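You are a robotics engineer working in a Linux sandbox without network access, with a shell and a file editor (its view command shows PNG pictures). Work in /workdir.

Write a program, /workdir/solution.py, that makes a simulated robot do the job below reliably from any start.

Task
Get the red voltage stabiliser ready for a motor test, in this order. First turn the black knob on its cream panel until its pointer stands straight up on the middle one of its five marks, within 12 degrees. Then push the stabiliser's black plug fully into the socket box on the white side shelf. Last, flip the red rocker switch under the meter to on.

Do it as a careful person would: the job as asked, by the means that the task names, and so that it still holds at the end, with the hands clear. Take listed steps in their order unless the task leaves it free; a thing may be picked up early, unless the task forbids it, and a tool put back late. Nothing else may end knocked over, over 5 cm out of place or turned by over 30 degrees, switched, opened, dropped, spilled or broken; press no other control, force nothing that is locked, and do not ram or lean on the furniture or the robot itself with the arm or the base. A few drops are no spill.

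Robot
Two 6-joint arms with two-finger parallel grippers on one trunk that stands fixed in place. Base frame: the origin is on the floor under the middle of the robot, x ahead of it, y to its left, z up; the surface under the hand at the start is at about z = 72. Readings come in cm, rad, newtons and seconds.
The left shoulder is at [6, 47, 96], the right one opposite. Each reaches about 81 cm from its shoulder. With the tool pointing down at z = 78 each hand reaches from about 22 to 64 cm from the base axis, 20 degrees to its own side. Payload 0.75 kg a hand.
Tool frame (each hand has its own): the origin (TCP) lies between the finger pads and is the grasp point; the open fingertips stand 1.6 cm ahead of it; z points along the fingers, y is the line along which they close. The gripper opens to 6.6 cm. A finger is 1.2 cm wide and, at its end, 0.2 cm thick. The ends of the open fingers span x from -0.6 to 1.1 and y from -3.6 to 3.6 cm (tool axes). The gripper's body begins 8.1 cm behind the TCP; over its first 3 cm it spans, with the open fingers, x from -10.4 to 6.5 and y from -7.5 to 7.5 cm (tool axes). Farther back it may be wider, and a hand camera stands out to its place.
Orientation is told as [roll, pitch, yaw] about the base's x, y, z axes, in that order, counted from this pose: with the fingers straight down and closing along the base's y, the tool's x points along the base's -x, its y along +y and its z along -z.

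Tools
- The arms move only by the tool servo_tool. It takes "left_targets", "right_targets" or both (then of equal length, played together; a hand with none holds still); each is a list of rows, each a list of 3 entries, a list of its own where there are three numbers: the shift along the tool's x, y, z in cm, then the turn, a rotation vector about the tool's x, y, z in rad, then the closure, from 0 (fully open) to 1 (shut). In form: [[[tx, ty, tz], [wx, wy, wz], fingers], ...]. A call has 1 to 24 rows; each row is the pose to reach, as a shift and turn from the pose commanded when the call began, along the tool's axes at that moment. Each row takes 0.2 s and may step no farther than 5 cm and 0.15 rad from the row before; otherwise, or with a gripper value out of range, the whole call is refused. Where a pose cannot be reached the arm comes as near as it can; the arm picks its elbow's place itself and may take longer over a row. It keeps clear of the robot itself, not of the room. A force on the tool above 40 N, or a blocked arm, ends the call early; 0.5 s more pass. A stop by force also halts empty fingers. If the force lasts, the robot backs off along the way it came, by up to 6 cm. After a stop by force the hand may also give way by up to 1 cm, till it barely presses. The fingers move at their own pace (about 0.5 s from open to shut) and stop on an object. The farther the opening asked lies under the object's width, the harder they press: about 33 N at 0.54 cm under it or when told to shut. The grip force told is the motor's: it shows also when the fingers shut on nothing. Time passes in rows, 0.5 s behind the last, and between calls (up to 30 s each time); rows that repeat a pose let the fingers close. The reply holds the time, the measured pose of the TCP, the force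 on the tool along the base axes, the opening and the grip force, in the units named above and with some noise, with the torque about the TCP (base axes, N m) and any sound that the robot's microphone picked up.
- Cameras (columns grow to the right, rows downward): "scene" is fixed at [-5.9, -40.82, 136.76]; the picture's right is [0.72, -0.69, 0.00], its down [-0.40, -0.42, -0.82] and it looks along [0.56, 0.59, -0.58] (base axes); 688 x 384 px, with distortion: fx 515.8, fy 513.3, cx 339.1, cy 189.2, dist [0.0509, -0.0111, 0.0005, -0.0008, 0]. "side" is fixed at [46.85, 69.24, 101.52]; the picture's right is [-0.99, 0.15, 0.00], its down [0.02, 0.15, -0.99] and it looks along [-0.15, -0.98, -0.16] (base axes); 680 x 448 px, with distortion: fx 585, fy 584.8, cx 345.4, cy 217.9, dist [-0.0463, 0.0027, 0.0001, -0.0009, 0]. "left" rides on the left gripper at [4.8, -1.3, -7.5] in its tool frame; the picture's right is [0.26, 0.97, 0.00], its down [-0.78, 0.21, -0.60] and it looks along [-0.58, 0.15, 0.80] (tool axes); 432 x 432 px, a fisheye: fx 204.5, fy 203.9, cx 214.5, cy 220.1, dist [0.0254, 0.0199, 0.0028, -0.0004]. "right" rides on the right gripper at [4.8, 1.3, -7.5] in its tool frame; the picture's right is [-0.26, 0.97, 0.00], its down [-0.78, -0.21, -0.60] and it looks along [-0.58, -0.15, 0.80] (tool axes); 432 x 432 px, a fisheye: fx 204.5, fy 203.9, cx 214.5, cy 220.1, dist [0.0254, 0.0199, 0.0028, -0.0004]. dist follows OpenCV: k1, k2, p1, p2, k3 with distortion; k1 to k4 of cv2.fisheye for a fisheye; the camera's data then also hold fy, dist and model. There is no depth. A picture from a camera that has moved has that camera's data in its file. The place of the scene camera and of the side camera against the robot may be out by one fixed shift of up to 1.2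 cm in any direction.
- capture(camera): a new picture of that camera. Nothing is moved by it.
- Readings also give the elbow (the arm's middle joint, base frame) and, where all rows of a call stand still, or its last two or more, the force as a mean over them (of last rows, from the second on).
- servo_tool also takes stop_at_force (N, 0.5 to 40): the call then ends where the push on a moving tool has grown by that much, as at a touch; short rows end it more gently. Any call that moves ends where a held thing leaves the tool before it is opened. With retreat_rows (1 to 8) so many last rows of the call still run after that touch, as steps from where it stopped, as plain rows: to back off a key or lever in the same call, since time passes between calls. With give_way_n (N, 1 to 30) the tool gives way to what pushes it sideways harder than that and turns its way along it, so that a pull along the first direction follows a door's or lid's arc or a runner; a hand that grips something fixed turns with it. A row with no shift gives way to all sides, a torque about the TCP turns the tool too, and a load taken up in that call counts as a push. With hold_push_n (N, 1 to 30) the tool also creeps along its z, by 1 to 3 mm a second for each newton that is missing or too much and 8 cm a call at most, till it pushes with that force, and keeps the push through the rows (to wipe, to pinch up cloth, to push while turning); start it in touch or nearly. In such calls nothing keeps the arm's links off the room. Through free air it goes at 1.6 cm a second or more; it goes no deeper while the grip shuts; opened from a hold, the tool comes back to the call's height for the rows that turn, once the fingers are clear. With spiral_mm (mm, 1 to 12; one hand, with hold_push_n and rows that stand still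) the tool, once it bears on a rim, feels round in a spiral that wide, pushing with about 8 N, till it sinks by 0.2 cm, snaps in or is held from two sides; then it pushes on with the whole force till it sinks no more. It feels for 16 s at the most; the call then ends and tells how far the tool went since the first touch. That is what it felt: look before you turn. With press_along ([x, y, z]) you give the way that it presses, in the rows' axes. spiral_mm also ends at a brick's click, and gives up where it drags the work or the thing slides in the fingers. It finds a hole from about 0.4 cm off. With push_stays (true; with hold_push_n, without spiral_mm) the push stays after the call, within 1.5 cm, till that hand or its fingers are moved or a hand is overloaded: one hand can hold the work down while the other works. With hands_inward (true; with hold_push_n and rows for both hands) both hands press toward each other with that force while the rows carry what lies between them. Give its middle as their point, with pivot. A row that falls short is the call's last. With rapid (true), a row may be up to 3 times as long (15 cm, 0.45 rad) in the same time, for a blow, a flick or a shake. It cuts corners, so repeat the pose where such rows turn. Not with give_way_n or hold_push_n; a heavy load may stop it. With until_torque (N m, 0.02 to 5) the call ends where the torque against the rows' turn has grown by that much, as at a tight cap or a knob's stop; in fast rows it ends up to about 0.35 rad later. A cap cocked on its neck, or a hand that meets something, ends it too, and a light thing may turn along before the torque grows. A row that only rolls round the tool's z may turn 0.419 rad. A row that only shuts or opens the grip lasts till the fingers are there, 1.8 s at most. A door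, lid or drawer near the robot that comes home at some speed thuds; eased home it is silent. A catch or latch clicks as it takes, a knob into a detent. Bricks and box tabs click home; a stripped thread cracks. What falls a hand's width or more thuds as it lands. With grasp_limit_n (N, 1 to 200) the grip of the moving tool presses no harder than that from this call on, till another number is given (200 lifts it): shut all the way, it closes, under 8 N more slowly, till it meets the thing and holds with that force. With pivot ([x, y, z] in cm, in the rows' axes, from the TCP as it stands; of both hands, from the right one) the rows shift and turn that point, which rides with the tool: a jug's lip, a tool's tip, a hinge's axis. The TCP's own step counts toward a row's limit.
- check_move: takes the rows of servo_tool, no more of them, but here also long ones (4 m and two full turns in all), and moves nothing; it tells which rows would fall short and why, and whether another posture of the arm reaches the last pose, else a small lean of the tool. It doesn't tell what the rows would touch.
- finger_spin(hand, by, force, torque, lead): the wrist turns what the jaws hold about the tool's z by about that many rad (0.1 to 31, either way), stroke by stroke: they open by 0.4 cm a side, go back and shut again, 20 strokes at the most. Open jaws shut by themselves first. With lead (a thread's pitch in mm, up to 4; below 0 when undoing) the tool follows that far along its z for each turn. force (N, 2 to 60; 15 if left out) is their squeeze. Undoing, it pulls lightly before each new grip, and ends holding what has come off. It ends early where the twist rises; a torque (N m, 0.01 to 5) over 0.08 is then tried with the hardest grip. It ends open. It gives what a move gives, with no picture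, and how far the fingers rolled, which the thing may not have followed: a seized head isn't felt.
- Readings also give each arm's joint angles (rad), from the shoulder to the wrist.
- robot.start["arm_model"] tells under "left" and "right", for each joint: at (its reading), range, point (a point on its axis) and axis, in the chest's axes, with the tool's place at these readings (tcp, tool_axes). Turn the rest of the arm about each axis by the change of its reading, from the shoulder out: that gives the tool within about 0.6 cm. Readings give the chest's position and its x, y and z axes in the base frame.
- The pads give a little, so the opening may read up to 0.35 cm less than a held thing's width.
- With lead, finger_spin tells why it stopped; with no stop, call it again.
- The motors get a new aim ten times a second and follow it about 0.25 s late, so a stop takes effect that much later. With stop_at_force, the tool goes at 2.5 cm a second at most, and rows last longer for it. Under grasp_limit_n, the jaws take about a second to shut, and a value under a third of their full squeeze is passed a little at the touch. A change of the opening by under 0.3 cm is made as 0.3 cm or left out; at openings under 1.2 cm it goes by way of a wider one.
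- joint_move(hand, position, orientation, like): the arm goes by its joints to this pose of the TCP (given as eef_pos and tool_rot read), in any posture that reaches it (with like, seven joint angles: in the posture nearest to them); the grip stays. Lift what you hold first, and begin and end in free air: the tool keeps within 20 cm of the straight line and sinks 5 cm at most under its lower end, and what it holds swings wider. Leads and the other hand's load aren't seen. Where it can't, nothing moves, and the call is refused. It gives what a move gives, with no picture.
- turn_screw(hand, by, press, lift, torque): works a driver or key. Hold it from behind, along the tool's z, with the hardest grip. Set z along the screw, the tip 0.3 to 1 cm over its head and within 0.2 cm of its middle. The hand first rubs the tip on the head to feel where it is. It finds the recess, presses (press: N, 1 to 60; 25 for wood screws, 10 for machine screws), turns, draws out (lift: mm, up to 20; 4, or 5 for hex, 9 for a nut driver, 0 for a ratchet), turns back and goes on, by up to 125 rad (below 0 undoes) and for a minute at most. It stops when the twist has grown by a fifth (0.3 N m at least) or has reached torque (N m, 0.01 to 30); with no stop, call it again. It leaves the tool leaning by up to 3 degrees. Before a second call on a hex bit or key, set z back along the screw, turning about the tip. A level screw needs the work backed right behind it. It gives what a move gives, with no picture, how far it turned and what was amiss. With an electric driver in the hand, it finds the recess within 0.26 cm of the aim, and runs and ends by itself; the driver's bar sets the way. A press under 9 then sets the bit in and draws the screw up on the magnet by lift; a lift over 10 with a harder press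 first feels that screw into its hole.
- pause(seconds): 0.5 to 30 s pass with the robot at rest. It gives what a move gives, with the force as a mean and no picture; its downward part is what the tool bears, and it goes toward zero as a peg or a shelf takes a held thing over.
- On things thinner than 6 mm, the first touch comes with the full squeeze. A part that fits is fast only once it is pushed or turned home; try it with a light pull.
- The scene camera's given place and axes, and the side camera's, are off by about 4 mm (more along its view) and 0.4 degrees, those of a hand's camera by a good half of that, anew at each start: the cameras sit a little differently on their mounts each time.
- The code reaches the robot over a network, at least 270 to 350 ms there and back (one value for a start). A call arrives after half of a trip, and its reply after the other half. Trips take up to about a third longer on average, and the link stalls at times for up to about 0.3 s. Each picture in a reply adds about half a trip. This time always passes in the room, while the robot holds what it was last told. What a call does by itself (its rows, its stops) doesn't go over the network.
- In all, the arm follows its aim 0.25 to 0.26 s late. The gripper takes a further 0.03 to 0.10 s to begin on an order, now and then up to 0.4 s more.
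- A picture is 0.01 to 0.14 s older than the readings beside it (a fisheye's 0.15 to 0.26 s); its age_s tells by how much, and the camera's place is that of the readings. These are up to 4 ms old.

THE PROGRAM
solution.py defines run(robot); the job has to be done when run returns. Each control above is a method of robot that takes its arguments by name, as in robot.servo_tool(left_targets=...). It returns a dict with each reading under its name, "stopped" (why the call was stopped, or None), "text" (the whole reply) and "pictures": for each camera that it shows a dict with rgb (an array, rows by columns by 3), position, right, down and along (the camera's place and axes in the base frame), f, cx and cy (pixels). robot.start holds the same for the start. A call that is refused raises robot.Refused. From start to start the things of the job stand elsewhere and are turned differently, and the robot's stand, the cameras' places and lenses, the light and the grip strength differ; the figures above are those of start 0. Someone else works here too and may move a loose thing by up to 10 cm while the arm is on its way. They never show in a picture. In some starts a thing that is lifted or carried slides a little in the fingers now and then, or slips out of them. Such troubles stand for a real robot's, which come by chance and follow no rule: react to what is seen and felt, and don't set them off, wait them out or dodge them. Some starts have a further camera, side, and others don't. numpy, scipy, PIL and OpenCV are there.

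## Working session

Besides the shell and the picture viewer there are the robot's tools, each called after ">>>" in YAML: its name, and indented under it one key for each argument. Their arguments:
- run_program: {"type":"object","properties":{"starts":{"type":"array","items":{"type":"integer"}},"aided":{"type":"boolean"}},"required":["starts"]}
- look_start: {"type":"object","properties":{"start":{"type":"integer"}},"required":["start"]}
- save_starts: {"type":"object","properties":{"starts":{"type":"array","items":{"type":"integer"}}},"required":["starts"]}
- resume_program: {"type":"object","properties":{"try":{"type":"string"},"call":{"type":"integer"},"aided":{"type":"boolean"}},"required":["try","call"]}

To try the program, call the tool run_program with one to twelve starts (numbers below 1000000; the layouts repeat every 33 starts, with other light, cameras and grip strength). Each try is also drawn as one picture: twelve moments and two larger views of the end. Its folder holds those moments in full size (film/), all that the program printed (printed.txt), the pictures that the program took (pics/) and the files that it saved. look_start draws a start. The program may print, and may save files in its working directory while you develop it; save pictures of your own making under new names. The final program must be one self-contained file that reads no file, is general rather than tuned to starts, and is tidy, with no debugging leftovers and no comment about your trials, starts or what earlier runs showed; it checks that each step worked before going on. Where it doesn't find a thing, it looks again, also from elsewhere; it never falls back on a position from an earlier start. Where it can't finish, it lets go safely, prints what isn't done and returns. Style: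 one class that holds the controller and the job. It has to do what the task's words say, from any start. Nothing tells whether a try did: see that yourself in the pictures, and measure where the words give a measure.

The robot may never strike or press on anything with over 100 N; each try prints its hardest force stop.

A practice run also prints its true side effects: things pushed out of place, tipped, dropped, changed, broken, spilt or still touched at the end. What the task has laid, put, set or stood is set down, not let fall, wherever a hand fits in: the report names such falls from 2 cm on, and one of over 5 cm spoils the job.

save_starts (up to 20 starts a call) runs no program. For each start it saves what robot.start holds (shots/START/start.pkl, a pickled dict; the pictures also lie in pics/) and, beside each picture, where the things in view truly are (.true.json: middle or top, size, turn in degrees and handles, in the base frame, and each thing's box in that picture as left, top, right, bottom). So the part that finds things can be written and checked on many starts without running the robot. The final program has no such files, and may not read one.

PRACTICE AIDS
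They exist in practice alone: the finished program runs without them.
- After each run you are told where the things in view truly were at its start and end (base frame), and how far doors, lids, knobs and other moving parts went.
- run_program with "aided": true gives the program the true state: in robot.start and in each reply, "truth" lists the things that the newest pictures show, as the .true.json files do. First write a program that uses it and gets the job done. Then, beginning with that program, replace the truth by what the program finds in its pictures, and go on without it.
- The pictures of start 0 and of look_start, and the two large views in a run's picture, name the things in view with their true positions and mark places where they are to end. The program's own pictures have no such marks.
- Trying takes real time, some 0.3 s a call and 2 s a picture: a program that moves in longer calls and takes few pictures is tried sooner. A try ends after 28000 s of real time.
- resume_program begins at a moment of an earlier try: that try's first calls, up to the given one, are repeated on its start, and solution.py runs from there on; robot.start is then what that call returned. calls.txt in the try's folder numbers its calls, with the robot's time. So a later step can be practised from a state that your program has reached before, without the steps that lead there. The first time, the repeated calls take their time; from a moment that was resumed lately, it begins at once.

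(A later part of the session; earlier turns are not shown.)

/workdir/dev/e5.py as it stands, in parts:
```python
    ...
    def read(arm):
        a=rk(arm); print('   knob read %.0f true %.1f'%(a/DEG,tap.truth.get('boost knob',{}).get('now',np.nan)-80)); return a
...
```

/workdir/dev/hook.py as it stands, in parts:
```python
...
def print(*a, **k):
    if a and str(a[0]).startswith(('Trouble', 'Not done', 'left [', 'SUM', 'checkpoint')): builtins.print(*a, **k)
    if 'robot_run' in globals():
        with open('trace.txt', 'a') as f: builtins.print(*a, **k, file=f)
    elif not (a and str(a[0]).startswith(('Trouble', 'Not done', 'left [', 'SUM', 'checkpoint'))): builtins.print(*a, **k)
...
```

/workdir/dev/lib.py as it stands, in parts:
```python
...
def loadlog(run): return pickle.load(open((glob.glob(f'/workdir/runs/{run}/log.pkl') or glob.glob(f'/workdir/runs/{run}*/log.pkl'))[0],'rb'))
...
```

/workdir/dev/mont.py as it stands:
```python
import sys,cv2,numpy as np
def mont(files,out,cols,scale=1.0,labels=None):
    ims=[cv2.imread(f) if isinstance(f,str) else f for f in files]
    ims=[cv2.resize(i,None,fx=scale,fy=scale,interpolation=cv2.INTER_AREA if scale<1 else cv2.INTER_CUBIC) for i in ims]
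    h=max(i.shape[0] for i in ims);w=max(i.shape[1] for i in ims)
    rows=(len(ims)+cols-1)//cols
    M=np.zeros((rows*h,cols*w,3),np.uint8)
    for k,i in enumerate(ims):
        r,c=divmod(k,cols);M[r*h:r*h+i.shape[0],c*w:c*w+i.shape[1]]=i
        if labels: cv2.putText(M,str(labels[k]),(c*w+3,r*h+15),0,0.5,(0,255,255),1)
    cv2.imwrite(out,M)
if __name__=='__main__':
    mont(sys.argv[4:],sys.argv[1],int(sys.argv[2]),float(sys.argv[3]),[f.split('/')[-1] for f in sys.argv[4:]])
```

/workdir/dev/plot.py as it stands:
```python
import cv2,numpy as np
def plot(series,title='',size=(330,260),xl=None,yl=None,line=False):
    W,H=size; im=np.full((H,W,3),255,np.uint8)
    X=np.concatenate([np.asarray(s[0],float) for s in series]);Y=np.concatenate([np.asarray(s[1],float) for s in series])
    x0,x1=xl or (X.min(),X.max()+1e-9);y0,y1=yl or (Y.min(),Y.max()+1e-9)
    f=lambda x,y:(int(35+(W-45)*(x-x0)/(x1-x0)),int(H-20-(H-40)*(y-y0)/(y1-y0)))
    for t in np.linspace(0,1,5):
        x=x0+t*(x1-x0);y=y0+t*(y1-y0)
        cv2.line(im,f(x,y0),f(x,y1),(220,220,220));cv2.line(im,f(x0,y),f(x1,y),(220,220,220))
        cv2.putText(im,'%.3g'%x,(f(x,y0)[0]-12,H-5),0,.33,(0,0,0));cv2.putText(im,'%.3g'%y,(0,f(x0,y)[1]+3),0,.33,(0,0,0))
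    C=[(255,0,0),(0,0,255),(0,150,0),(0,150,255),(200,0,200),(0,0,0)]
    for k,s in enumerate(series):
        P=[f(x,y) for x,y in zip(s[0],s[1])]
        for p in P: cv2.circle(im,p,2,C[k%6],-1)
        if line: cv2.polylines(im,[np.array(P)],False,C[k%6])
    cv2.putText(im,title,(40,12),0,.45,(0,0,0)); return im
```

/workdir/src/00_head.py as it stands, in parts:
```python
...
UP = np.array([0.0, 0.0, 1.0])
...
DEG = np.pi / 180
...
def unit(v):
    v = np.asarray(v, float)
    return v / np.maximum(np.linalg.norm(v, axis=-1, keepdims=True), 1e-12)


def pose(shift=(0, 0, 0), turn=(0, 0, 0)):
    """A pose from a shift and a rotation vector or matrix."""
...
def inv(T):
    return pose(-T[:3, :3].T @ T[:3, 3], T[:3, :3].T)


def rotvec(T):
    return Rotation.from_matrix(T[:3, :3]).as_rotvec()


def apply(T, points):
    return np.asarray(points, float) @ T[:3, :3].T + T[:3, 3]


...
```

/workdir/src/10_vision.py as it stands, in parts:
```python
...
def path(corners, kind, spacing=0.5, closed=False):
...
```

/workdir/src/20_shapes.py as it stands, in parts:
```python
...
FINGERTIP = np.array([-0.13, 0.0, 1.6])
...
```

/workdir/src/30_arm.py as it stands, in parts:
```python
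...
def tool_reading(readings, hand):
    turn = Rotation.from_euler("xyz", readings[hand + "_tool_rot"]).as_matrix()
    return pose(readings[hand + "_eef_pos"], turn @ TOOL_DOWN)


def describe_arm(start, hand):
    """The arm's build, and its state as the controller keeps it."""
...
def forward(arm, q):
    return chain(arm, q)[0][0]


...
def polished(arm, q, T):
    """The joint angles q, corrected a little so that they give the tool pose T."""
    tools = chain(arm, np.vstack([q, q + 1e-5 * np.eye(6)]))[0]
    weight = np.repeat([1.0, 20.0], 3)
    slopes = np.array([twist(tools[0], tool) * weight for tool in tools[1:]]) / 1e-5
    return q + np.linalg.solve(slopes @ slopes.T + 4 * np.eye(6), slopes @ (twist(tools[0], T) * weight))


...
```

View /workdir/dev/m.png

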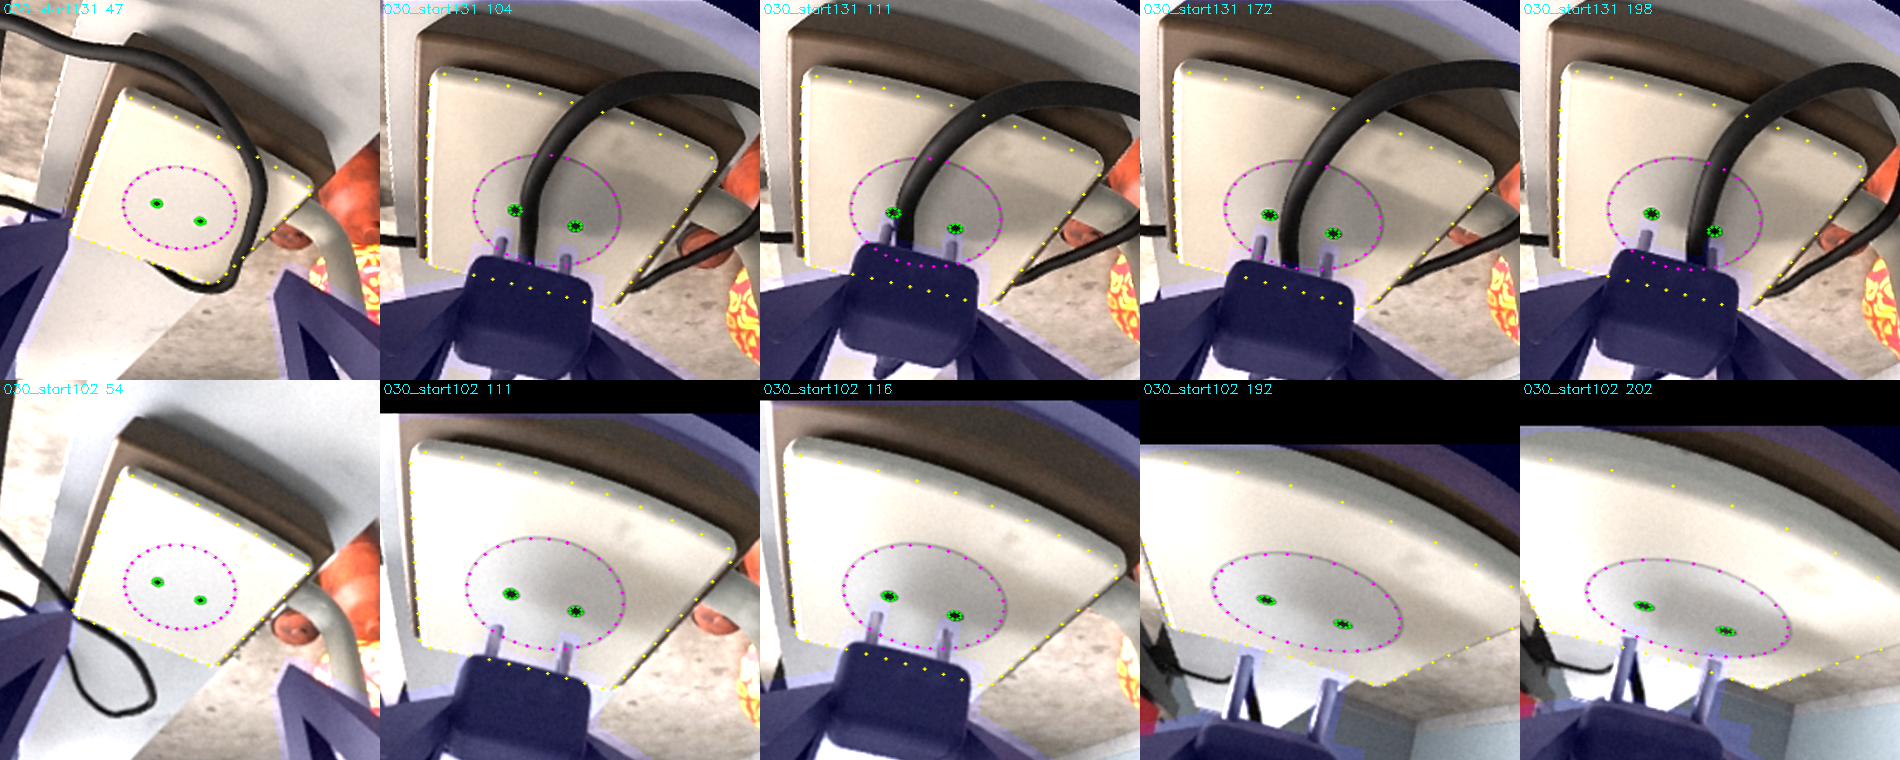

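```bash
cd /workdir && sed -n '40,70p' runs/030_start102/trace.txt | cut -c1-150; cat > dev/p3.py <<'E'
# plug pose in the socket frame (by the program's own belief) for each call of a push
exec(open('dev/lib.py').read())
L=loadlog(sys.argv[1]); a0,a1=int(sys.argv[2]),int(sys.argv[3]); end=L[-1]; arm=describe_arm(L[0]['rep'],'left'); off=end['offset'][0]; mount=end['mount'][0]
k=-1; grip=None; S=None
for l in L:
    if l.get('fit')=='plug_shape' and l['spread'][0]==0.15: grip=inv(l['T'])@l['place']@inv(mount)
    if l.get('fit')=='socket_shape': S=l['T']
    if 'call' not in l: continue
    k+=1
    if not a0<=k<=a1: continue
    if l['call']=='capture': print(k,'cap grip',apply(grip,FINGERTIP),'tilt %.0f'%(np.arccos(-grip[2,2])/DEG)); continue
    r=l['rep']; q=polished(arm,np.delete(r['left_joint angles'],2)*arm.sign,tool_reading(r,'left'))+off
    P=inv(S)@forward(arm,q)@inv(grip); P=P if P[0,0]>0 else P@pose(turn=UP*np.pi)
    print(k,len(l['kw'].get('left_targets',[])),P[:3,3],(rotvec(P)/DEG).round(1),'op',r['left_opening'],'gf',r['left_grasp_force'],'F',r['left_contact_force'],'|F| %.0f'%np.linalg.norm(r['left_contact_force']),[x for x in r['text'].split('\n') if 'heard' in x] or '','STOP' if r['stopped'] else '')
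E
python dev/p3.py 030_start102 72 128
```

```text
   fit#94 plug q=0.64 moved [ 0.01  0.   -0.01] [-0.1 -0.  -0.2]
   fit#95 plug q=0.67 moved [ 0.03  0.02 -0.03] [-2.9 -1.9 -1.1]
> take_plug left call 67
   fit#98 plug q=0.72 moved [-0.    0.01  0.14] [-1.6  0.4 -1.5]
   fit#101 plug q=0.69 moved [ 0.06  0.01 -0.01] [-0.1 -1.4  1.8]
   fit#106 plug q=0.75 moved [-0.03  0.18  0.06] [0.9 0.5 1.1]
   fit#110 plug q=0.90 moved [ 0.    0.04 -0.03] [3.7 0.1 0.5]
   fit#111 socket q=0.80 moved [0.09 0.1  0.06] [ 0.  -0.1  0.1]
   fit#115 plug q=0.91 moved [ 0.01 -0.01 -0.  ] [-0.   0.2  0.5]
   fit#116 socket q=0.79 moved [ 0.03  0.01 -0.02] [0.3 0.1 0.2]
> push_plug left call 81
   [call 87 servo_tool stopped: stopped in row 5 (left hand): the force on the tool passed its limit at 40 N (the readings are from after the stop); t
   fit#134 plug q=0.92 moved [-0.01  0.17  0.2 ] [ 6.8 -0.4 -0.2]
   fit#135 socket q=0.77 moved [0.02 0.05 0.04] [-0.1 -0.1  0. ]
   fit#139 plug q=0.92 moved [-0.    0.02  0.01] [-0.  -0.4  0. ]
   fit#140 socket q=0.74 moved [ 0.01  0.02 -0.04] [0.3 0.  0.3]
> push_plug left call 101
   fit#164 plug q=0.89 moved [-0.    0.16  0.25] [11.  -0.2 -0.8]
   fit#165 socket q=0.74 moved [-0.01  0.01 -0.01] [0.  0.2 0.3]
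   fit#170 plug q=0.85 moved [ 0.01 -0.03 -0.01] [ 0.4 -0.3  0.3]
   fit#171 socket q=0.71 moved [-0.07  0.03 -0.01] [-0.  -0.5  0.1]
> push_plug left call 128
   fit#191 plug q=0.72 moved [0.05 0.4  0.36] [ 4.5 -0.4 -0.3]
   fit#192 socket q=0.71 moved [-0.04  0.01 -0.01] [ 0.1 -0.3  0.3]
   fit#195 plug q=0.70 moved [0.06 0.28 0.01] [-5.9 -0.   0.2]
   fit#196 socket q=0.74 moved [-0.05  0.08  0.06] [ 0.1 -0.5  0.3]
   fit#201 plug q=0.73 moved [0.06 0.02 0.01] [-0.2  0.1  0.4]
   fit#202 socket q=0.67 moved [-0.04  0.03  0.02] [-0.2 -0.5  0. ]
> push_plug left call 153
Trouble: the plug doesn't go home
> stand_plug left call 170Traceback (most recent call last):
  File "/workdir/dev/p3.py", line 13, in <module>
    P=inv(S)@forward(arm,q)@inv(grip); P=P if P[0,0]>0 else P@pose(turn=UP*np.pi)
                            ~~~^^^^^^
  File "SRC", line 36, in inv
TypeError: 'NoneType' object is not subscriptable
```

```bash
cd /workdir && sed -i "s/    if not a0<=k<=a1: continue/    if not a0<=k<=a1 or grip is None: continue/" dev/p3.py; python dev/p3.py 030_start102 74 128
```

```text
76 19 [-0.37 -0.03  5.19] [ 0.3  0.2 -0.3] op 3.3 gf 24.6 F [-20.3, 10.6, 4.5] |F| 23  
77 4 [-0.26 -0.22  4.39] [-0.2 -0.  -0.3] op 3.3 gf 25.1 F [-14.8, 8.1, 5.8] |F| 18  
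78 cap grip [-0.   -1.31 -0.05] tilt 40
79 4 [-0.41 -0.17  3.78] [-0.   0.7  0. ] op 3.3 gf 25.1 F [19.0, -11.2, -10.8] |F| 25  
80 3 [-0.28 -0.02  3.66] [0.1 0.9 0.6] op 3.3 gf 24.6 F [-2.4, 1.7, 2.2] |F| 4  
81 cap grip [-0.02 -1.35  0.07] tilt 44
82 4 [0.04 0.01 2.89] [-0.4  0.3  0.4] op 3.3 gf 24.6 F [-11.1, 7.1, 7.1] |F| 15  
83 4 [-0.05  0.    1.83] [-0.5  0.3  0.1] op 3.3 gf 25.0 F [-16.1, 8.7, 7.6] |F| 20  
84 4 [-0.06 -0.06  1.48] [-0.8  0.2 -0. ] op 3.3 gf 24.3 F [-15.4, 8.8, 11.6] |F| 21  
85 4 [-0.02 -0.17  1.42] [-1.   0.2 -0. ] op 3.3 gf 24.7 F [-20.8, 13.0, 17.2] |F| 30  
86 4 [-0.02 -0.23  1.37] [-1.1  0.3 -0.1] op 3.3 gf 24.6 F [-24.5, 15.2, 19.3] |F| 35  
87 5 [-0.08 -0.31  0.81] [-1.   0.1  0. ] op 3.3 gf 24.3 F [-8.2, 4.3, 3.2] |F| 10  STOP
88 3 [-0.15  0.05  1.64] [-0.6  0.4 -0.1] op 3.3 gf 24.9 F [16.5, -10.6, -12.0] |F| 23  
89 3 [-0.14  0.7   0.86] [0.1 0.4 0.1] op 3.3 gf 24.7 F [2.1, -0.6, 1.9] |F| 3  
90 4 [-0.31  0.13  1.39] [-0.5  0.1 -0.1] op 3.3 gf 24.6 F [-15.8, 8.2, 8.0] |F| 20  
91 3 [-0.08 -0.24  1.5 ] [-0.7  0.3  0.1] op 3.3 gf 24.5 F [-20.6, 11.9, 9.7] |F| 26  
92 3 [-0.03 -0.32  1.49] [-0.4  0.4 -0.3] op 3.3 gf 24.8 F [-25.8, 14.4, 11.8] |F| 32  
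93 3 [-0.02 -0.27  1.39] [-0.6  0.3 -0.5] op 3.3 gf 24.4 F [0.5, -1.7, 5.5] |F| 6  
94 3 [0.55 0.24 1.45] [-0.6 -0.1  0.2] op 3.3 gf 24.7 F [19.6, -10.0, -11.1] |F| 25  
95 9 [0.51 0.26 4.24] [-1.   0.1  0.2] op 3.3 gf 25.2 F [17.6, -9.4, -12.2] |F| 23  
96 4 [-0.04 -0.08  4.67] [-0.6  0.2 -0.1] op 3.3 gf 24.9 F [-19.5, 11.3, 4.8] |F| 23  
97 3 [-0.06 -0.17  4.45] [-0.6  0.3 -0.2] op 3.3 gf 24.4 F [-17.5, 9.3, 5.0] |F| 20  
98 cap grip [-0.02 -1.34  0.07] tilt 44
99 5 [0.2  0.13 3.57] [0.1 0.3 0.4] op 3.3 gf 24.9 F [2.9, -1.6, 2.7] |F| 4  
100 3 [-0.09 -0.03  3.56] [-0.1  0.2  0.2] op 3.3 gf 24.8 F [-11.5, 6.5, 9.5] |F| 16  
101 cap grip [ 0.01 -1.52  0.05] tilt 51
102 4 [-0.06  0.03  2.99] [-0.5  0.2  0.1] op 3.3 gf 25.0 F [-9.1, 4.6, 8.4] |F| 13  
103 4 [-0.12  0.09  1.74] [-0.3  0.3 -0.1] op 3.3 gf 25.0 F [-10.1, 6.7, 11.2] |F| 17  
104 3 [-0.09 -0.09  2.69] [-1.3 -0.   0.1] op 3.3 gf 24.5 F [10.4, -5.1, -13.0] |F| 17  
105 3 [-0.07 -0.11  2.31] [-1.6  0.1  0.3] op 3.3 gf 24.6 F [-1.6, 2.1, 6.7] |F| 7  
106 3 [-0.11  0.28  1.64] [-1.3  0.2  0.6] op 3.3 gf 25.0 F [5.7, -2.6, 0.8] |F| 6  
107 3 [ 0.02 -0.09  2.07] [-2.   0.3  0.8] op 3.3 gf 24.8 F [-4.3, 4.1, 5.1] |F| 8  
108 3 [ 0.05 -0.08  2.05] [-2.4  0.3  1. ] op 3.3 gf 24.4 F [6.2, -2.9, -3.0] |F| 7  
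109 4 [-0.03 -0.11  1.38] [-0.8  0.3 -0.2] op 3.3 gf 24.8 F [-22.6, 13.9, 20.3] |F| 33  
110 4 [ 0.01 -0.22  1.27] [-1.1  0.2 -0.2] op 3.3 gf 24.7 F [-20.4, 14.0, 22.9] |F| 34  
111 4 [-0.03 -0.3   1.18] [-1.2  0.3 -0.2] op 3.3 gf 24.7 F [-20.5, 13.0, 22.9] |F| 33  
112 4 [ 0.02 -0.29  0.9 ] [-1.  -0.3 -0.6] op 3.29 gf 24.9 F [-14.7, 8.9, 17.7] |F| 25  
113 3 [ 0.06 -0.09  0.94] [-0.2  0.1 -0.1] op 3.3 gf 24.6 F [13.3, -6.4, -15.4] |F| 21  
114 3 [-0.07  0.19  0.91] [-0.3 -0.  -0.3] op 3.3 gf 25.3 F [12.7, -8.4, -14.5] |F| 21  
115 3 [-0.4   0.    1.06] [-0.4  0.3 -0. ] op 3.3 gf 24.8 F [4.9, -1.1, -7.9] |F| 9  
116 3 [-0.23 -0.54  0.95] [-0.3  0.3 -0. ] op 3.3 gf 24.4 F [-10.6, 6.6, 9.9] |F| 16  
117 3 [ 0.09 -0.47  0.99] [-0.1  0.4  0.1] op 3.3 gf 24.6 F [9.4, -6.0, -12.1] |F| 16  
118 3 [ 0.49 -0.25  0.99] [-0.2  0.3  0.2] op 3.3 gf 24.9 F [12.7, -8.0, -14.1] |F| 21  
119 3 [0.23 0.07 0.94] [-0.1  0.2 -0.1] op 3.3 gf 25.0 F [13.8, -6.8, -14.2] |F| 21  
120 9 [ 0.29 -0.    3.24] [-0.3  0.1  0.1] op 3.3 gf 24.4 F [12.7, -7.5, -14.7] |F| 21  
121 4 [-0.06 -0.12  4.12] [-0.3  0.3 -0.1] op 3.3 gf 24.6 F [14.1, -6.5, -13.7] |F| 21  
122 3 [ 0.01 -0.18  4.63] [-0.6  0.2 -0. ] op 3.3 gf 24.5 F [12.7, -6.7, -14.5] |F| 20  
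123 3 [-0.11  0.04  4.36] [-0.6  0.4 -0.1] op 3.3 gf 25.6 F [7.8, -3.7, -4.7] |F| 10  
124 cap grip [ 0.   -1.53  0.04] tilt 51
125 6 [0.04 0.08 3.42] [ 0.2 -0.  -0.2] op 3.3 gf 24.1 F [3.0, -2.5, 4.8] |F| 6  
126 3 [-0.06 -0.08  3.98] [-0.  -0.2 -0.1] op 3.3 gf 24.5 F [3.6, -1.9, -9.4] |F| 10  
127 3 [ 0.02 -0.02  3.75] [-0.  -0.4  0.2] op 3.3 gf 25.3 F [2.9, -1.0, 3.5] |F| 5  
128 cap grip [ 0.02 -1.7   0.12] tilt 62
```

```bash
cd /workdir && cat dev/w3.py; cat > dev/p4.py <<'E'
# all pushes: belief of plug place (radial outward, sideways, height) and Fz per call
exec(open('dev/lib.py').read())
for d in sorted(glob.glob('runs/0[2-9][0-9]_start*')):
    name=os.path.basename(d)
    if not any(name.startswith(p) for p in sys.argv[1:]): continue
    t=open(d+('/trace.txt' if os.path.exists(d+'/trace.txt') else '/printed.txt')).read(); calls=[int(x) for x in re.findall(r'> push_plug left call (\d+)',t)]
    L=loadlog(name); end=L[-1]; arm=describe_arm(L[0]['rep'],'left'); off=end['offset'][0]; mount=end['mount'][0]
    k=-1; grip=None; S=None; on=False; seq=[]
    for l in L:
        if l.get('fit')=='plug_shape' and l['spread'][0]==0.15: grip=inv(l['T'])@l['place']@inv(mount); 
        if l.get('fit')=='socket_shape': S=l['T']; cap=L[l['pic']]; place=l['place']
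        if 'call' not in l: continue
        k+=1
        if k-1 in calls:
            on=True; seq=[]; T0=forward(arm,polished(arm,np.delete(last['left_joint angles'],2)*arm.sign,tool_reading(last,'left'))+off); fix=place@inv(mount)@inv(T0)
        if l['call']!='capture' and 'left_joint angles' in l['rep']: last=l['rep']
        if not on: continue
        r=l['rep']; q=polished(arm,np.delete(r['left_joint angles'],2)*arm.sign,tool_reading(r,'left'))+off
        p=(fix@forward(arm,q)@inv(grip))[:3,3]-S[:3,3]; o=unit((S[:3,3]-arm.shoulder)*(1,1,0)); F=np.array(r['left_contact_force'])
        s='snap' in r['text']
        if p[2]<2.5: seq.append('%+.2f %+.2f %.2f F%+d,%d%s%s'%(p@o,p@np.cross(UP,o),p[2],F@o,F[2],' SNAP' if s else '',' STOP' if r['stopped'] else ''))
        if s or len(seq)>7: on=False; print(name[:3],name[9:],'R%.0f gf%.0f'%(np.linalg.norm((S[:3,3]-arm.shoulder)[:2]),r['left_grasp_force']),'|'.join(seq))
E
python dev/p4.py 029 030
```

```text
def run(robot):
    tap=Tap(robot); j=Job(tap); watch(j,tap)
    push0,drive0=j.push_plug,j.drive; state={}
    def push(arm,socket):
        state['s']=socket; note()
        a=np.random.uniform(0,6.28); print('   est: error way %.0f'%(a/DEG)); socket=socket@pose((0.38*np.cos(a),0.38*np.sin(a),0))
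        try: push0(arm,socket)
        finally: state.clear()
    def note():
        view=j.look(j.left); d=inv(state['s'])@j.held(j.left)
        P,S,G=true_frames(tap.truth); S=S if (S[:3,0]@state['s'][:3,0])>0 else S@pose(turn=UP*np.pi); t=inv(S)@G
        print('   est',d[:3,3],(rotvec(d)/DEG).round(1),'true',t[:3,3],'yaw %.1f tilt %d'%(bearing(t[:3,0])/DEG,tap.truth['stabiliser plug']['tilt']),'F',j.now['left_contact_force'],j.heard,'q',j.joints(j.left)[3:])
    def drive(arm,path,free=True):
        r=drive0(arm,path,free)
        if state: note()
        return r
    j.push_plug,j.drive=push,drive
    j.switch_on=lambda:setattr(j,'powered',True)
    j.set_knob=lambda:setattr(j,'knob_set',True)
    try: j.do()
    finally:
        finish(j,tap); t=open('trace.txt').read()
        print('SUM',{k:t.count('> '+k) for k in 'turn_knob find_plug confirm_plug restand_plug take_plug push_plug press_rocker'.split()})
029 88 R62 gf22 +0.03 +0.05 1.82 F-15,8|-0.16 +0.01 1.82 F+19,-11|+0.05 -0.02 1.37 F-16,9|+0.15 -0.02 1.33 F-22,14|+0.20 -0.00 1.30 F-14,15|+0.31 -0.04 1.18 F-24,20 SNAP
029 90 R66 gf26 -0.18 -0.13 1.65 F-18,6|-0.15 -0.10 1.70 F-12,0|-0.17 -0.15 1.69 F-1,0|-0.15 -0.05 1.73 F-13,0|+0.01 +0.00 1.39 F+3,6|+0.05 +0.02 1.36 F-14,11|+0.11 +0.05 1.32 F-18,14|+0.22 +0.03 1.29 F-28,20 SNAP
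029 91 R65 gf29 -0.22 -0.07 1.79 F-14,7|-0.13 -0.19 1.76 F-13,6|-0.14 -0.04 1.72 F+2,-4|-0.13 -0.09 1.76 F+4,-10|+0.02 -0.04 1.39 F-19,10|+0.09 -0.02 1.31 F-2,10|+0.18 -0.03 1.27 F-25,17|+0.21 -0.05 1.18 F-12,4 SNAP STOP
029 92 R61 gf33 +0.09 -0.24 1.98 F-14,6|+0.03 -0.07 1.96 F+9,-3|-0.12 -0.09 1.84 F+11,-3|+0.04 -0.12 1.45 F-2,5|+0.00 -0.04 0.83 F-16,6|-0.14 -0.22 1.00 F+13,-11|-0.19 -0.01 1.32 F+19,-9 SNAP
029 93 R66 gf33 +0.02 -0.10 2.01 F-3,4|-0.22 -0.14 1.78 F+14,-3|-0.09 -0.28 1.82 F-15,4|-0.12 -0.19 1.80 F+1,-1|-0.11 -0.09 1.81 F+1,-2|+0.10 -0.06 1.33 F-25,7|+0.16 -0.04 1.28 F-10,12|+0.20 -0.04 1.26 F-16,13
029 94 R60 gf33 -0.17 +0.04 1.58 F-16,7|-0.12 -0.05 1.72 F+16,-11|+0.08 +0.00 1.32 F+4,5|+0.11 -0.01 1.29 F-11,12|+0.21 -0.04 1.21 F-27,18|+0.24 -0.07 1.15 F-16,24 SNAP
029 96 R60 gf26 -0.22 -0.18 1.64 F-10,4|-0.15 -0.08 1.68 F+8,-3|+0.04 -0.08 1.31 F+4,6|+0.08 -0.07 1.22 F-15,10|+0.20 -0.10 1.17 F-10,14|+0.25 -0.10 1.14 F-20,17|+0.27 -0.08 1.05 F-24,22 SNAP
029 97 R60 gf31 +0.07 -0.24 1.99 F-9,6|-0.04 -0.10 1.90 F+10,-1|-0.14 -0.06 1.83 F-7,0|+0.00 -0.57 1.06 F-14,6|+0.03 -0.43 0.91 F-5,7|-0.09 -0.09 1.16 F+13,-10 SNAP
029 98 R61 gf32 -0.21 +0.01 1.86 F-8,5|+0.10 -0.01 1.36 F-7,9|+0.14 +0.01 1.32 F-8,11|+0.22 +0.00 1.26 F-26,15|+0.26 +0.02 1.17 F-22,20 SNAP
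030 100 R60 gf33 -0.00 +0.02 1.92 F-11,7|-0.00 +0.00 1.45 F-12,13|+0.03 +0.01 1.40 F-23,18|+0.12 -0.01 1.35 F-26,21 SNAP
030 101 R48 gf32 +0.19 -0.15 1.96 F-6,6|-0.15 +0.03 1.75 F+8,-2|+0.06 +0.01 1.34 F-14,13|+0.12 +0.01 1.30 F-14,16|+0.13 +0.04 1.18 F-24,27 SNAP
030 102 R67 gf25 -0.06 +0.02 1.76 F-18,7|+0.01 +0.00 1.41 F-17,11|+0.11 +0.01 1.34 F-24,17|+0.17 +0.00 1.30 F-28,19|+0.23 -0.07 0.74 F-9,3 STOP|-0.13 -0.06 1.57 F+19,-12|-0.76 +0.07 0.79 F+2,1|-0.24 -0.21 1.32 F-17,8
030 102 R67 gf25 -0.13 -0.06 1.70 F-12,11|+0.08 -0.05 2.26 F-2,6|-0.31 -0.02 1.60 F+6,0|+0.08 +0.04 2.03 F-5,5|+0.07 +0.06 2.00 F+6,-3|+0.09 -0.01 1.33 F-26,20|+0.20 +0.01 1.23 F-24,22|+0.27 -0.05 1.13 F-24,22
030 102 R67 gf24 -0.22 -0.01 2.39 F-8,7|-0.06 -0.17 1.78 F-16,8|-0.02 +0.01 1.35 F-15,11|+0.05 -0.01 1.28 F-29,18|+0.18 +0.03 1.19 F-31,18|+0.29 -0.01 1.06 F-29,20|+0.35 -0.07 0.86 F-15,11|+0.23 -0.05 1.43 F+15,-13
030 102 R67 gf25 +0.14 +0.08 2.02 F-13,9|-0.07 -0.06 1.79 F+14,-11|+0.20 -0.06 1.26 F-15,11|+0.18 -0.06 1.26 F+11,4|+0.25 -0.05 1.25 F-17,13|+0.38 -0.02 1.22 F-16,14|+0.57 -0.02 1.22 F-18,18|+0.61 -0.02 1.20 F-15,17
030 105 R62 gf28 -0.05 +0.04 1.76 F-11,8|+0.08 +0.01 1.37 F-25,17|+0.11 +0.01 1.34 F-7,14|+0.17 -0.01 1.28 F-20,22 SNAP
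030 114 R61 gf27 -0.11 -0.00 1.91 F-15,6|+0.05 +0.01 1.38 F-19,11|+0.16 +0.03 1.32 F-27,15|+0.21 +0.04 1.28 F-22,17|+0.29 -0.00 1.23 F-17,22 SNAP
030 116 R27 gf29 -0.32 -0.13 1.77 F-6,7|-0.22 -0.08 1.77 F-1,-10|-0.03 -0.15 1.86 F+7,-5|-0.29 -0.12 1.83 F+9,-5|-0.23 -0.09 1.87 F+0,-4|-0.14 -0.10 1.84 F-3,3|-0.32 -0.06 1.06 F-11,21|-0.32 -0.07 1.13 F-4,-9
030 122 R60 gf33 +0.16 +0.22 2.03 F-12,8|+0.04 +0.13 1.87 F+1,5|-0.18 +0.02 1.66 F+10,-5|+0.00 +0.04 1.88 F-4,2|+0.15 -0.04 1.34 F-19,15|+0.22 -0.05 1.31 F-10,16|+0.31 -0.08 1.25 F-15,19|+0.30 -0.03 1.18 F-4,4 SNAP STOP
030 128 R60 gf33 -0.05 +0.02 1.82 F-8,8|+0.12 -0.05 1.37 F-8,9|+0.17 -0.07 1.31 F-10,12|+0.29 -0.08 1.25 F-16,18|+0.29 -0.08 1.15 F-18,20 SNAP
030 129 R60 gf26 +0.00 -0.16 1.97 F-14,6|+0.06 -0.10 1.99 F+0,5|-0.04 -0.06 1.89 F+7,-3|+0.15 -0.11 1.27 F-9,6|+0.23 -0.07 1.25 F-6,9|+0.30 -0.05 1.23 F-11,15|+0.34 -0.07 1.15 F-31,19 SNAP
030 131 R61 gf29 -0.04 -0.15 1.96 F+1,7|-0.15 -0.10 1.90 F+10,-2|+0.10 -0.28 1.63 F-15,11|+0.20 -0.44 1.46 F-5,13|+0.33 -0.82 1.36 F-9,14|+0.43 -0.97 1.16 F-3,14|+0.54 -0.89 1.08 F-4,17|+0.59 -0.77 0.84 F-2,15
030 131 R61 gf29 -0.16 -0.02 1.97 F+2,6|+0.09 -0.08 1.97 F-17,7|-0.15 -0.07 2.07 F+20,-9|-0.12 -0.10 2.07 F-6,6|-0.16 -0.08 1.84 F-13,8|+0.08 -0.03 1.50 F-17,11|+0.15 -0.01 1.36 F-22,16|+0.21 -0.02 1.33 F-28,21
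030 131 R61 gf29 +0.20 +0.03 2.25 F-14,8|+0.06 -0.05 2.01 F+0,5|-0.09 -0.01 1.87 F+8,-5|+0.19 -0.06 1.60 F-14,10|+0.27 -0.45 1.48 F-16,12|+0.40 -0.51 1.37 F-1,10|+0.45 -0.61 1.23 F-12,14|+0.56 -0.59 1.08 F-9,15
030 131 R61 gf29 +0.19 +0.02 2.09 F-15,7|-0.05 -0.11 1.88 F+17,-4|+0.36 -0.37 1.67 F-16,8|+0.32 -0.47 1.36 F+0,7|+0.34 -0.50 1.21 F+1,10|+0.41 -0.46 1.20 F-4,15|+0.59 -0.41 1.18 F-18,17|+0.64 -0.38 1.16 F-22,20
```

```bash
cd /workdir && for f in $(grep -l "   est" runs/02[4-7]*/trace.txt); do echo $f; grep "   est" $f | sed 's/ q \[.*//' | awk '{print}' | grep -v "way" | cut -c8-150 | head -14; done 2>/dev/null | head -120
```

```text
runs/024_start29/trace.txt
[0.01 0.08 3.68] [ 0.3 -0.5  0.5] true [-0.02  0.29  3.75] yaw 1.0 tilt 1 F [-15.2, 8.8, 5.0] []
[0.04 0.05 2.89] [ 0.1 -0.2  0.1] true [0.05 0.22 2.95] yaw 1.0 tilt 1 F [-9.8, 6.4, 7.1] []
[0.05 0.08 1.7 ] [-0.1 -0.3  0.2] true [0.05 0.22 1.75] yaw 1.0 tilt 0 F [-13.0, 7.8, 7.3] []
[0.11 0.03 1.72] [-0.3 -0.6  0.4] true [0.12 0.15 1.85] yaw 1.0 tilt 1 F [15.8, -9.4, -10.7] []
[ 0.13 -0.07  1.86] [-0.2 -0.8  0.6] true [0.12 0.15 1.95] yaw 1.0 tilt 1 F [6.4, -5.4, -9.1] []
[0.   0.04 1.87] [ 0.  -0.9  1. ] true [-0.03  0.15  1.85] yaw 2.0 tilt 1 F [-13.4, 6.1, 6.5] []
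[0.01 0.06 1.36] [ 0.2 -0.2  0.1] true [0.   0.15 1.45] yaw 0.0 tilt 0 F [-11.2, 7.6, 12.7] []
[0.01 0.12 1.32] [ 0.4 -0.3  0.1] true [-0.07  0.22  1.45] yaw 0.0 tilt 1 F [-17.8, 11.7, 18.1] []
[0.   0.23 1.25] [ 0.6 -0.4  0. ] true [-0.05  0.22  1.45] yaw -1.0 tilt 2 F [-21.5, 14.9, 22.5] ['snap']
runs/024_start45/trace.txt
[0.1  0.11 3.6 ] [ 0.  -1.1  0.7] true [0.05 0.08 3.85] yaw 1.0 tilt 3 F [15.0, -11.8, -8.1] []
[ 0.14 -0.09  2.73] [-0.1 -0.4  0. ] true [ 0.12 -0.13  2.95] yaw 1.0 tilt 2 F [2.8, -2.0, 5.1] []
[0.22 0.06 1.77] [-0.4 -0.6  0.2] true [0.19 0.08 2.05] yaw 1.0 tilt 2 F [-13.3, 9.6, 5.6] []
[0.14 0.05 1.74] [-0.4 -0.8  0.4] true [0.12 0.01 2.05] yaw 1.0 tilt 2 F [4.7, -4.6, -4.1] []
[-0.03  0.01  1.77] [-0.4 -1.4  1.1] true [-0.03  0.01  2.05] yaw 2.0 tilt 2 F [7.5, -7.9, -10.0] []
[0.01 0.12 1.25] [ 0.3 -0.3  0.1] true [-0.02  0.15  1.45] yaw 1.0 tilt 3 F [4.0, -1.8, 5.6] []
[-0.03  0.16  1.2 ] [ 0.4 -0.2  0. ] true [-0.02  0.15  1.45] yaw 1.0 tilt 3 F [-13.1, 9.3, 8.9] []
[-0.04  0.29  1.12] [ 0.5 -0.3  0.2] true [-0.02  0.15  1.45] yaw 1.0 tilt 1 F [-19.7, 14.5, 15.0] []
[-0.03  0.38  1.04] [ 1.1 -0.5  0.4] true [-0.09  0.22  1.45] yaw 1.0 tilt 1 F [-4.2, 3.8, 16.4] []
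[ 0.05 -0.04  3.61] [0.9 0.2 0.3] true [-0.02  0.01  3.75] yaw 1.0 tilt 3 F [-1.1, -0.2, 4.7] []
[-0.02 -0.17  2.64] [-0.  -0.2 -0.1] true [-0.02 -0.13  2.85] yaw 1.0 tilt 3 F [-15.3, 8.0, 5.5] []
[-0.05  0.24  2.99] [ 0.8 -0.2  0.1] true [-0.02  0.29  3.15] yaw 1.0 tilt 3 F [-3.4, 1.4, -0.1] []
[-0.02  0.32  3.08] [ 1.  -0.4  0.1] true [-0.09  0.36  3.25] yaw 1.0 tilt 3 F [7.9, -6.3, -2.8] []
[0.05 0.09 2.85] [ 0.8 -0.5 -0. ] true [-0.02  0.15  3.05] yaw 1.0 tilt 3 F [8.8, -6.0, -3.1] []
runs/024_start49/trace.txt
[ 0.07 -0.15  3.57] [0.1 0.  0.3] true [0.07 0.22 3.55] yaw 0.0 tilt 3 F [-15.8, 10.9, 4.4] []
[-0.01 -0.05  2.78] [ 0.  -0.2  0.2] true [0.   0.29 2.75] yaw 0.0 tilt 3 F [-14.6, 8.9, 6.8] []
[-0.07 -0.07  1.73] [ 0.  -0.2  0.5] true [-0.09  0.22  1.65] yaw 1.0 tilt 3 F [-14.2, 8.6, 6.1] []
[0.01 0.04 1.8 ] [ 0.1 -0.4  0.4] true [0.   0.29 1.75] yaw 0.0 tilt 3 F [-8.9, 4.4, -1.0] []
[-0.05 -0.04  1.39] [-0.2 -0.2  0.2] true [-0.07  0.22  1.35] yaw 0.0 tilt 3 F [-23.5, 18.0, 15.4] []
[-0.02  0.04  1.34] [ 0.1 -0.2 -0.3] true [-0.07  0.22  1.45] yaw 0.0 tilt 0 F [-22.5, 16.2, 18.7] ['snap']
runs/024_start54/trace.txt
[-0.17  0.04  3.63] [-0.1  0.2  0. ] true [-0.12  0.01  3.65] yaw -1.0 tilt 1 F [-19.0, 11.9, 4.2] []
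[-0.15 -0.17  2.88] [-0.2  0.1 -0.3] true [-0.19 -0.2   2.95] yaw -1.0 tilt 1 F [-16.0, 10.3, 6.6] []
[-0.11  0.08  2.61] [ 0.1  0.5 -0.1] true [-0.05  0.08  2.65] yaw -1.0 tilt 1 F [16.9, -14.2, -9.3] []
[-0.17  0.01  2.78] [-0.   0.8 -0.1] true [-0.19 -0.06  2.85] yaw -1.0 tilt 2 F [0.5, -2.8, -7.2] []
[-0.09 -0.07  1.93] [-0.3  0.  -0.1] true [-0.12 -0.13  1.95] yaw -1.0 tilt 1 F [-13.4, 10.7, 6.0] []
[-0.19 -0.04  1.9 ] [-0.2  0.6 -0.1] true [-0.19 -0.06  1.95] yaw -1.0 tilt 1 F [7.0, -6.4, -1.7] []
[-0.14 -0.05  1.91] [-0.3  0.7 -0. ] true [-0.12  0.01  1.85] yaw -1.0 tilt 2 F [-4.9, 3.4, 3.1] []
[-0.15  0.02  1.75] [-0.   0.7 -0.1] true [-0.12  0.01  1.75] yaw -1.0 tilt 1 F [-9.3, 3.7, 4.4] []
[-0.05  0.1   1.72] [-0.   1.3 -0. ] true [-0.05  0.08  1.75] yaw -1.0 tilt 2 F [-4.9, 1.6, -1.6] []
[-0.12  0.04  1.81] [-0.1  1.5 -0.3] true [-0.19 -0.06  1.85] yaw -1.0 tilt 2 F [-3.1, 1.1, -1.5] []
[-0.32 -0.12  1.07] [-0.2  0.3 -0.6] true [-0.32 -0.2   1.15] yaw -2.0 tilt 1 F [-14.7, 11.5, 6.7] []
[-0.11 -0.24  0.93] [-0.6 -0.1 -0.2] true [-0.12 -0.27  0.95] yaw -1.0 tilt 1 F [3.5, -3.9, 5.1] []
[-0.09 -0.2   0.82] [-0.6  0.   0.1] true [-0.12 -0.27  0.85] yaw -1.0 tilt 1 F [-14.0, 8.7, 6.9] []
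[0.   0.02 3.74] [-1.3 -0.   0.5] true [-0.07 -0.06  3.75] yaw -0.0 tilt 2 F [-9.6, 7.3, 5.2] []
runs/024_start7/trace.txt
[ 0.04 -0.05  3.65] [-0.2 -0.6  0.2] true [0.07 0.36 3.65] yaw 0.0 tilt 2 F [-7.7, 5.5, -1.8] []
[0.22 0.31 3.16] [ 0.7 -0.4  0.2] true [0.28 0.58 3.15] yaw 0.0 tilt 3 F [-3.0, 3.7, 4.1] []
[0.07 0.08 2.94] [ 0.2 -0.6  0.9] true [0.12 0.43 2.85] yaw 1.0 tilt 3 F [3.1, -2.6, 1.9] []
[0.   0.21 1.88] [ 0.2 -0.4  0.7] true [0.05 0.5  1.85] yaw 1.0 tilt 3 F [-13.3, 10.0, 6.6] []
[0.07 0.04 1.72] [ 0.  -0.8  0.9] true [0.12 0.29 1.65] yaw 1.0 tilt 3 F [14.9, -10.2, -9.7] []
[0.07 0.01 1.74] [-0.1 -0.8  1. ] true [0.12 0.29 1.75] yaw 1.0 tilt 3 F [14.4, -10.4, -10.0] []
[0.11 0.11 0.93] [ 0.3 -0.2  0.1] true [0.14 0.43 0.85] yaw 0.0 tilt 3 F [-12.7, 6.3, 6.8] []
[-0.04  0.21  0.9 ] [0.3 0.  0.4] true [0.07 0.51 0.85] yaw 0.0 tilt 3 F [-15.9, 9.8, 9.4] []
[-0.03  0.4   0.86] [ 0.9 -0.   0.2] true [0.   0.72 0.85] yaw 0.0 tilt 4 F [1.1, -2.3, 9.4] []
[-0.04  0.43  0.86] [ 1.   0.1 -0.2] true [0.   0.72 0.85] yaw 0.0 tilt 4 F [-9.3, 5.1, 14.3] []
[0.06 0.01 3.46] [ 1.9 -0.5 -0.2] true [0.14 0.29 3.45] yaw 0.0 tilt 2 F [-16.7, 10.3, 4.1] []
[-0.03  0.05  2.93] [ 0.2 -0.2  0.3] true [-0.02  0.29  2.95] yaw 1.0 tilt 1 F [-16.7, 11.2, 4.1] []
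[0.06 0.03 1.99] [ 0.  -0.3  0.2] true [0.14 0.29 2.05] yaw 0.0 tilt 1 F [-13.3, 10.2, 5.8] []
[0.04 0.09 1.94] [ 0.2 -0.5  0.7] true [0.12 0.29 1.95] yaw 1.0 tilt 1 F [-9.9, 7.6, 5.7] []
runs/025_start55/trace.txt
[-0.03  0.06  3.59] [0.3 0.2 0.3] true [-0.03  0.01  3.75] yaw 2.0 tilt 0 F [-8.1, 4.3, -0.5] []
[-0.33  0.64  2.76] [-0.1  0.2  0. ] true [-0.3   0.72  2.85] yaw 1.0 tilt 1 F [5.0, -1.4, 4.5] []
[-0.32  0.63  1.65] [ 0.3  0.2 -0. ] true [-0.3   0.72  1.75] yaw 1.0 tilt 0 F [-15.8, 8.6, 6.2] []
[-0.31  0.35  1.9 ] [-0.4  0.2 -0.2] true [-0.3   0.43  2.05] yaw 1.0 tilt 1 F [-2.0, 1.4, -0.2] []
[-0.39  0.61  1.65] [-0.2  0.6  0. ] true [-0.37  0.65  1.75] yaw 1.0 tilt 1 F [1.7, -1.9, -4.4] []
[-0.3   0.43  1.85] [-0.5  0.8  0.2] true [-0.25  0.5   1.95] yaw 2.0 tilt 1 F [-2.4, 0.5, 0.0] []
[-0.45  0.44  0.76] [ 0.1  0.3 -0.1] true [-0.44  0.58  0.95] yaw 1.0 tilt 1 F [-13.7, 8.0, 7.5] []
[-0.16  0.57  0.74] [-0.1 -0.   0.1] true [-0.16  0.72  0.85] yaw 1.0 tilt 1 F [15.8, -8.4, -12.3] []
[-0.57  0.41  0.83] [-0.2  0.1 -0. ] true [-0.51  0.5   0.95] yaw 1.0 tilt 1 F [-9.3, 5.3, 0.9] []
[-0.6   0.13  0.66] [ 0.2  0.3 -0.3] true [-0.51  0.22  0.75] yaw 1.0 tilt 1 F [-15.3, 7.2, 6.5] []
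[-0.28  0.11  0.63] [ 0.2  0.3 -0.1] true [-0.23  0.22  0.75] yaw 1.0 tilt 1 F [-12.6, 5.7, 7.7] []
[0.11 0.12 0.65] [-0.2  0.1  0.1] true [0.12 0.15 0.75] yaw 1.0 tilt 1 F [13.4, -6.8, -11.1] []
[0.12 0.51 0.63] [-0.3 -0.1  0.2] true [0.12 0.58 0.75] yaw 1.0 tilt 1 F [16.7, -7.1, -10.9] []
[-0.4   0.58  0.62] [-0.4  0.1  0.1] true [-0.51  0.65  0.75] yaw 1.0 tilt 1 F [17.4, -7.4, -11.8] []
runs/025_start57/trace.txt
[-0.11 -0.01  3.56] [ 0.2 -0.9  1. ] true [-0.02  0.29  3.65] yaw 1.0 tilt 3 F [2.3, -3.4, -6.3] []
[-0.05  0.35  2.85] [ 0.1 -0.2  0.2] true [0.   0.58 2.75] yaw 0.0 tilt 3 F [-15.1, 11.0, 5.0] []
[0.04 0.35 2.12] [ 0.3 -0.2 -0. ] true [0.07 0.65 2.05] yaw 0.0 tilt 3 F [3.7, -2.6, 4.5] []
[0.1  0.18 1.69] [-0.1 -0.3  0. ] true [0.14 0.43 1.65] yaw 0.0 tilt 3 F [-9.5, 5.5, 3.9] []
[0.2  0.22 1.68] [-0.1 -0.8  0. ] true [0.28 0.43 1.65] yaw 0.0 tilt 3 F [0.1, -1.4, -0.8] []
[0.07 0.21 1.72] [-0.1 -1.3  0.5] true [0.12 0.43 1.65] yaw 1.0 tilt 3 F [8.6, -9.8, -8.0] []
[0.03 0.11 1.06] [-0.5  0.2 -0.3] true [0.12 0.29 1.15] yaw 1.0 tilt 0 F [-17.8, 15.2, 12.1] ['snap']
runs/025_start58/trace.txt
[0.06 0.06 3.52] [-0.  -1.8  0.9] true [0.12 0.29 3.65] yaw 1.0 tilt 4 F [-7.2, 4.0, -1.7] []
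[-0.23 -0.36  2.85] [ 0.2 -0.3  0.2] true [-0.21 -0.2   2.85] yaw 0.0 tilt 3 F [3.8, -2.4, 5.1] []
[-0.21 -0.55  1.57] [-0.2 -0.6  0.6] true [-0.23 -0.34  1.65] yaw 1.0 tilt 3 F [-13.0, 9.5, 9.3] []
[-0.14 -0.42  1.78] [ 0.1 -0.9  0.6] true [-0.09 -0.2   1.85] yaw 1.0 tilt 3 F [3.5, -2.9, -8.9] []
[-0.22 -0.39  1.87] [ 0.3 -1.2  0.8] true [-0.23 -0.2   1.95] yaw 1.0 tilt 4 F [-0.8, -1.8, -2.1] []
[-0.25 -0.22  1.44] [ 0.6 -0.2  0. ] true [-0.28  0.01  1.45] yaw 0.0 tilt 4 F [-13.6, 10.0, 9.4] []
[-0.07 -0.12  1.38] [ 0.7 -0.3 -0.1] true [-0.07  0.08  1.45] yaw 0.0 tilt 4 F [-12.5, 8.7, 11.6] []
[-0.09 -0.04  1.36] [ 0.8 -0.1 -0.2] true [-0.07  0.22  1.35] yaw 0.0 tilt 4 F [-17.2, 12.0, 14.3] []
[-0.07  0.01  1.15] [ 1.2 -0.3 -0.2] true [-0.07  0.08  1.35] yaw 0.0 tilt 0 F [-10.5, 9.2, 17.2] ['snap']
runs/025_start59/trace.txt
[ 0.03 -0.09  3.56] [ 0.2 -0.4  0.5] true [-0.02  0.15  3.55] yaw 1.0 tilt 3 F [-4.9, 1.5, -0.7] []
[ 0.59 -0.29  2.71] [-0.  -0.3 -0.1] true [ 0.57 -0.13  2.65] yaw 0.0 tilt 2 F [1.4, -1.1, 5.0] []
[ 0.22 -0.31  1.78] [-0.1 -0.2  0.5] true [ 0.21 -0.06  1.75] yaw 0.0 tilt 2 F [-11.5, 8.1, 6.3] []
[ 0.44 -0.24  1.8 ] [-0.1 -0.4  0.4] true [ 0.34 -0.06  1.75] yaw 1.0 tilt 2 F [1.1, -0.7, -1.4] []
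[ 0.48 -0.29  0.88] [ 0.  -0.2 -0.1] true [ 0.42 -0.13  0.85] yaw 0.0 tilt 2 F [-6.0, 3.2, 6.4] []
[ 0.49 -0.47  0.81] [ 0.1 -0.2  0.1] true [ 0.49 -0.34  0.75] yaw 0.0 tilt 2 F [14.2, -10.5, -11.1] []
[ 0.69 -0.36  0.77] [ 0.  -0.2  0.4] true [ 0.64 -0.2   0.75] yaw 0.0 tilt 2 F [-13.5, 10.6, 8.8] []
[0.65 0.04 0.79] [ 0.1 -0.2  0.2] true [0.64 0.22 0.75] yaw 0.0 tilt 2 F [-13.8, 9.8, 6.3] []
[0.48 0.26 0.81] [ 0.1 -0.3  0.1] true [0.42 0.43 0.75] yaw 0.0 tilt 2 F [-12.9, 6.1, 5.7] []
[0.11 0.11 0.8 ] [ 0.1 -0.2 -0. ] true [0.07 0.22 0.75] yaw 0.0 tilt 2 F [13.5, -10.8, -9.1] []
[-0.   -0.27  0.8 ] [ 0.1 -0.2  0.3] true [ 0.   -0.13  0.75] yaw 0.0 tilt 2 F [15.0, -9.6, -10.1] []
[ 0.38 -0.4   0.81] [ 0.1 -0.2  0.2] true [ 0.35 -0.2   0.75] yaw 0.0 tilt 2 F [16.4, -9.4, -10.0] []
[-0.02 -0.04  3.71] [-0.1 -0.2  0.3] true [0.   0.15 3.75] yaw 0.0 tilt 2 F [-10.5, 7.2, 5.4] []
[-0.51 -0.06  2.89] [ 0.3 -0.4  0.2] true [-0.49  0.08  2.85] yaw 0.0 tilt 2 F [-1.6, -0.2, 5.5] []
```

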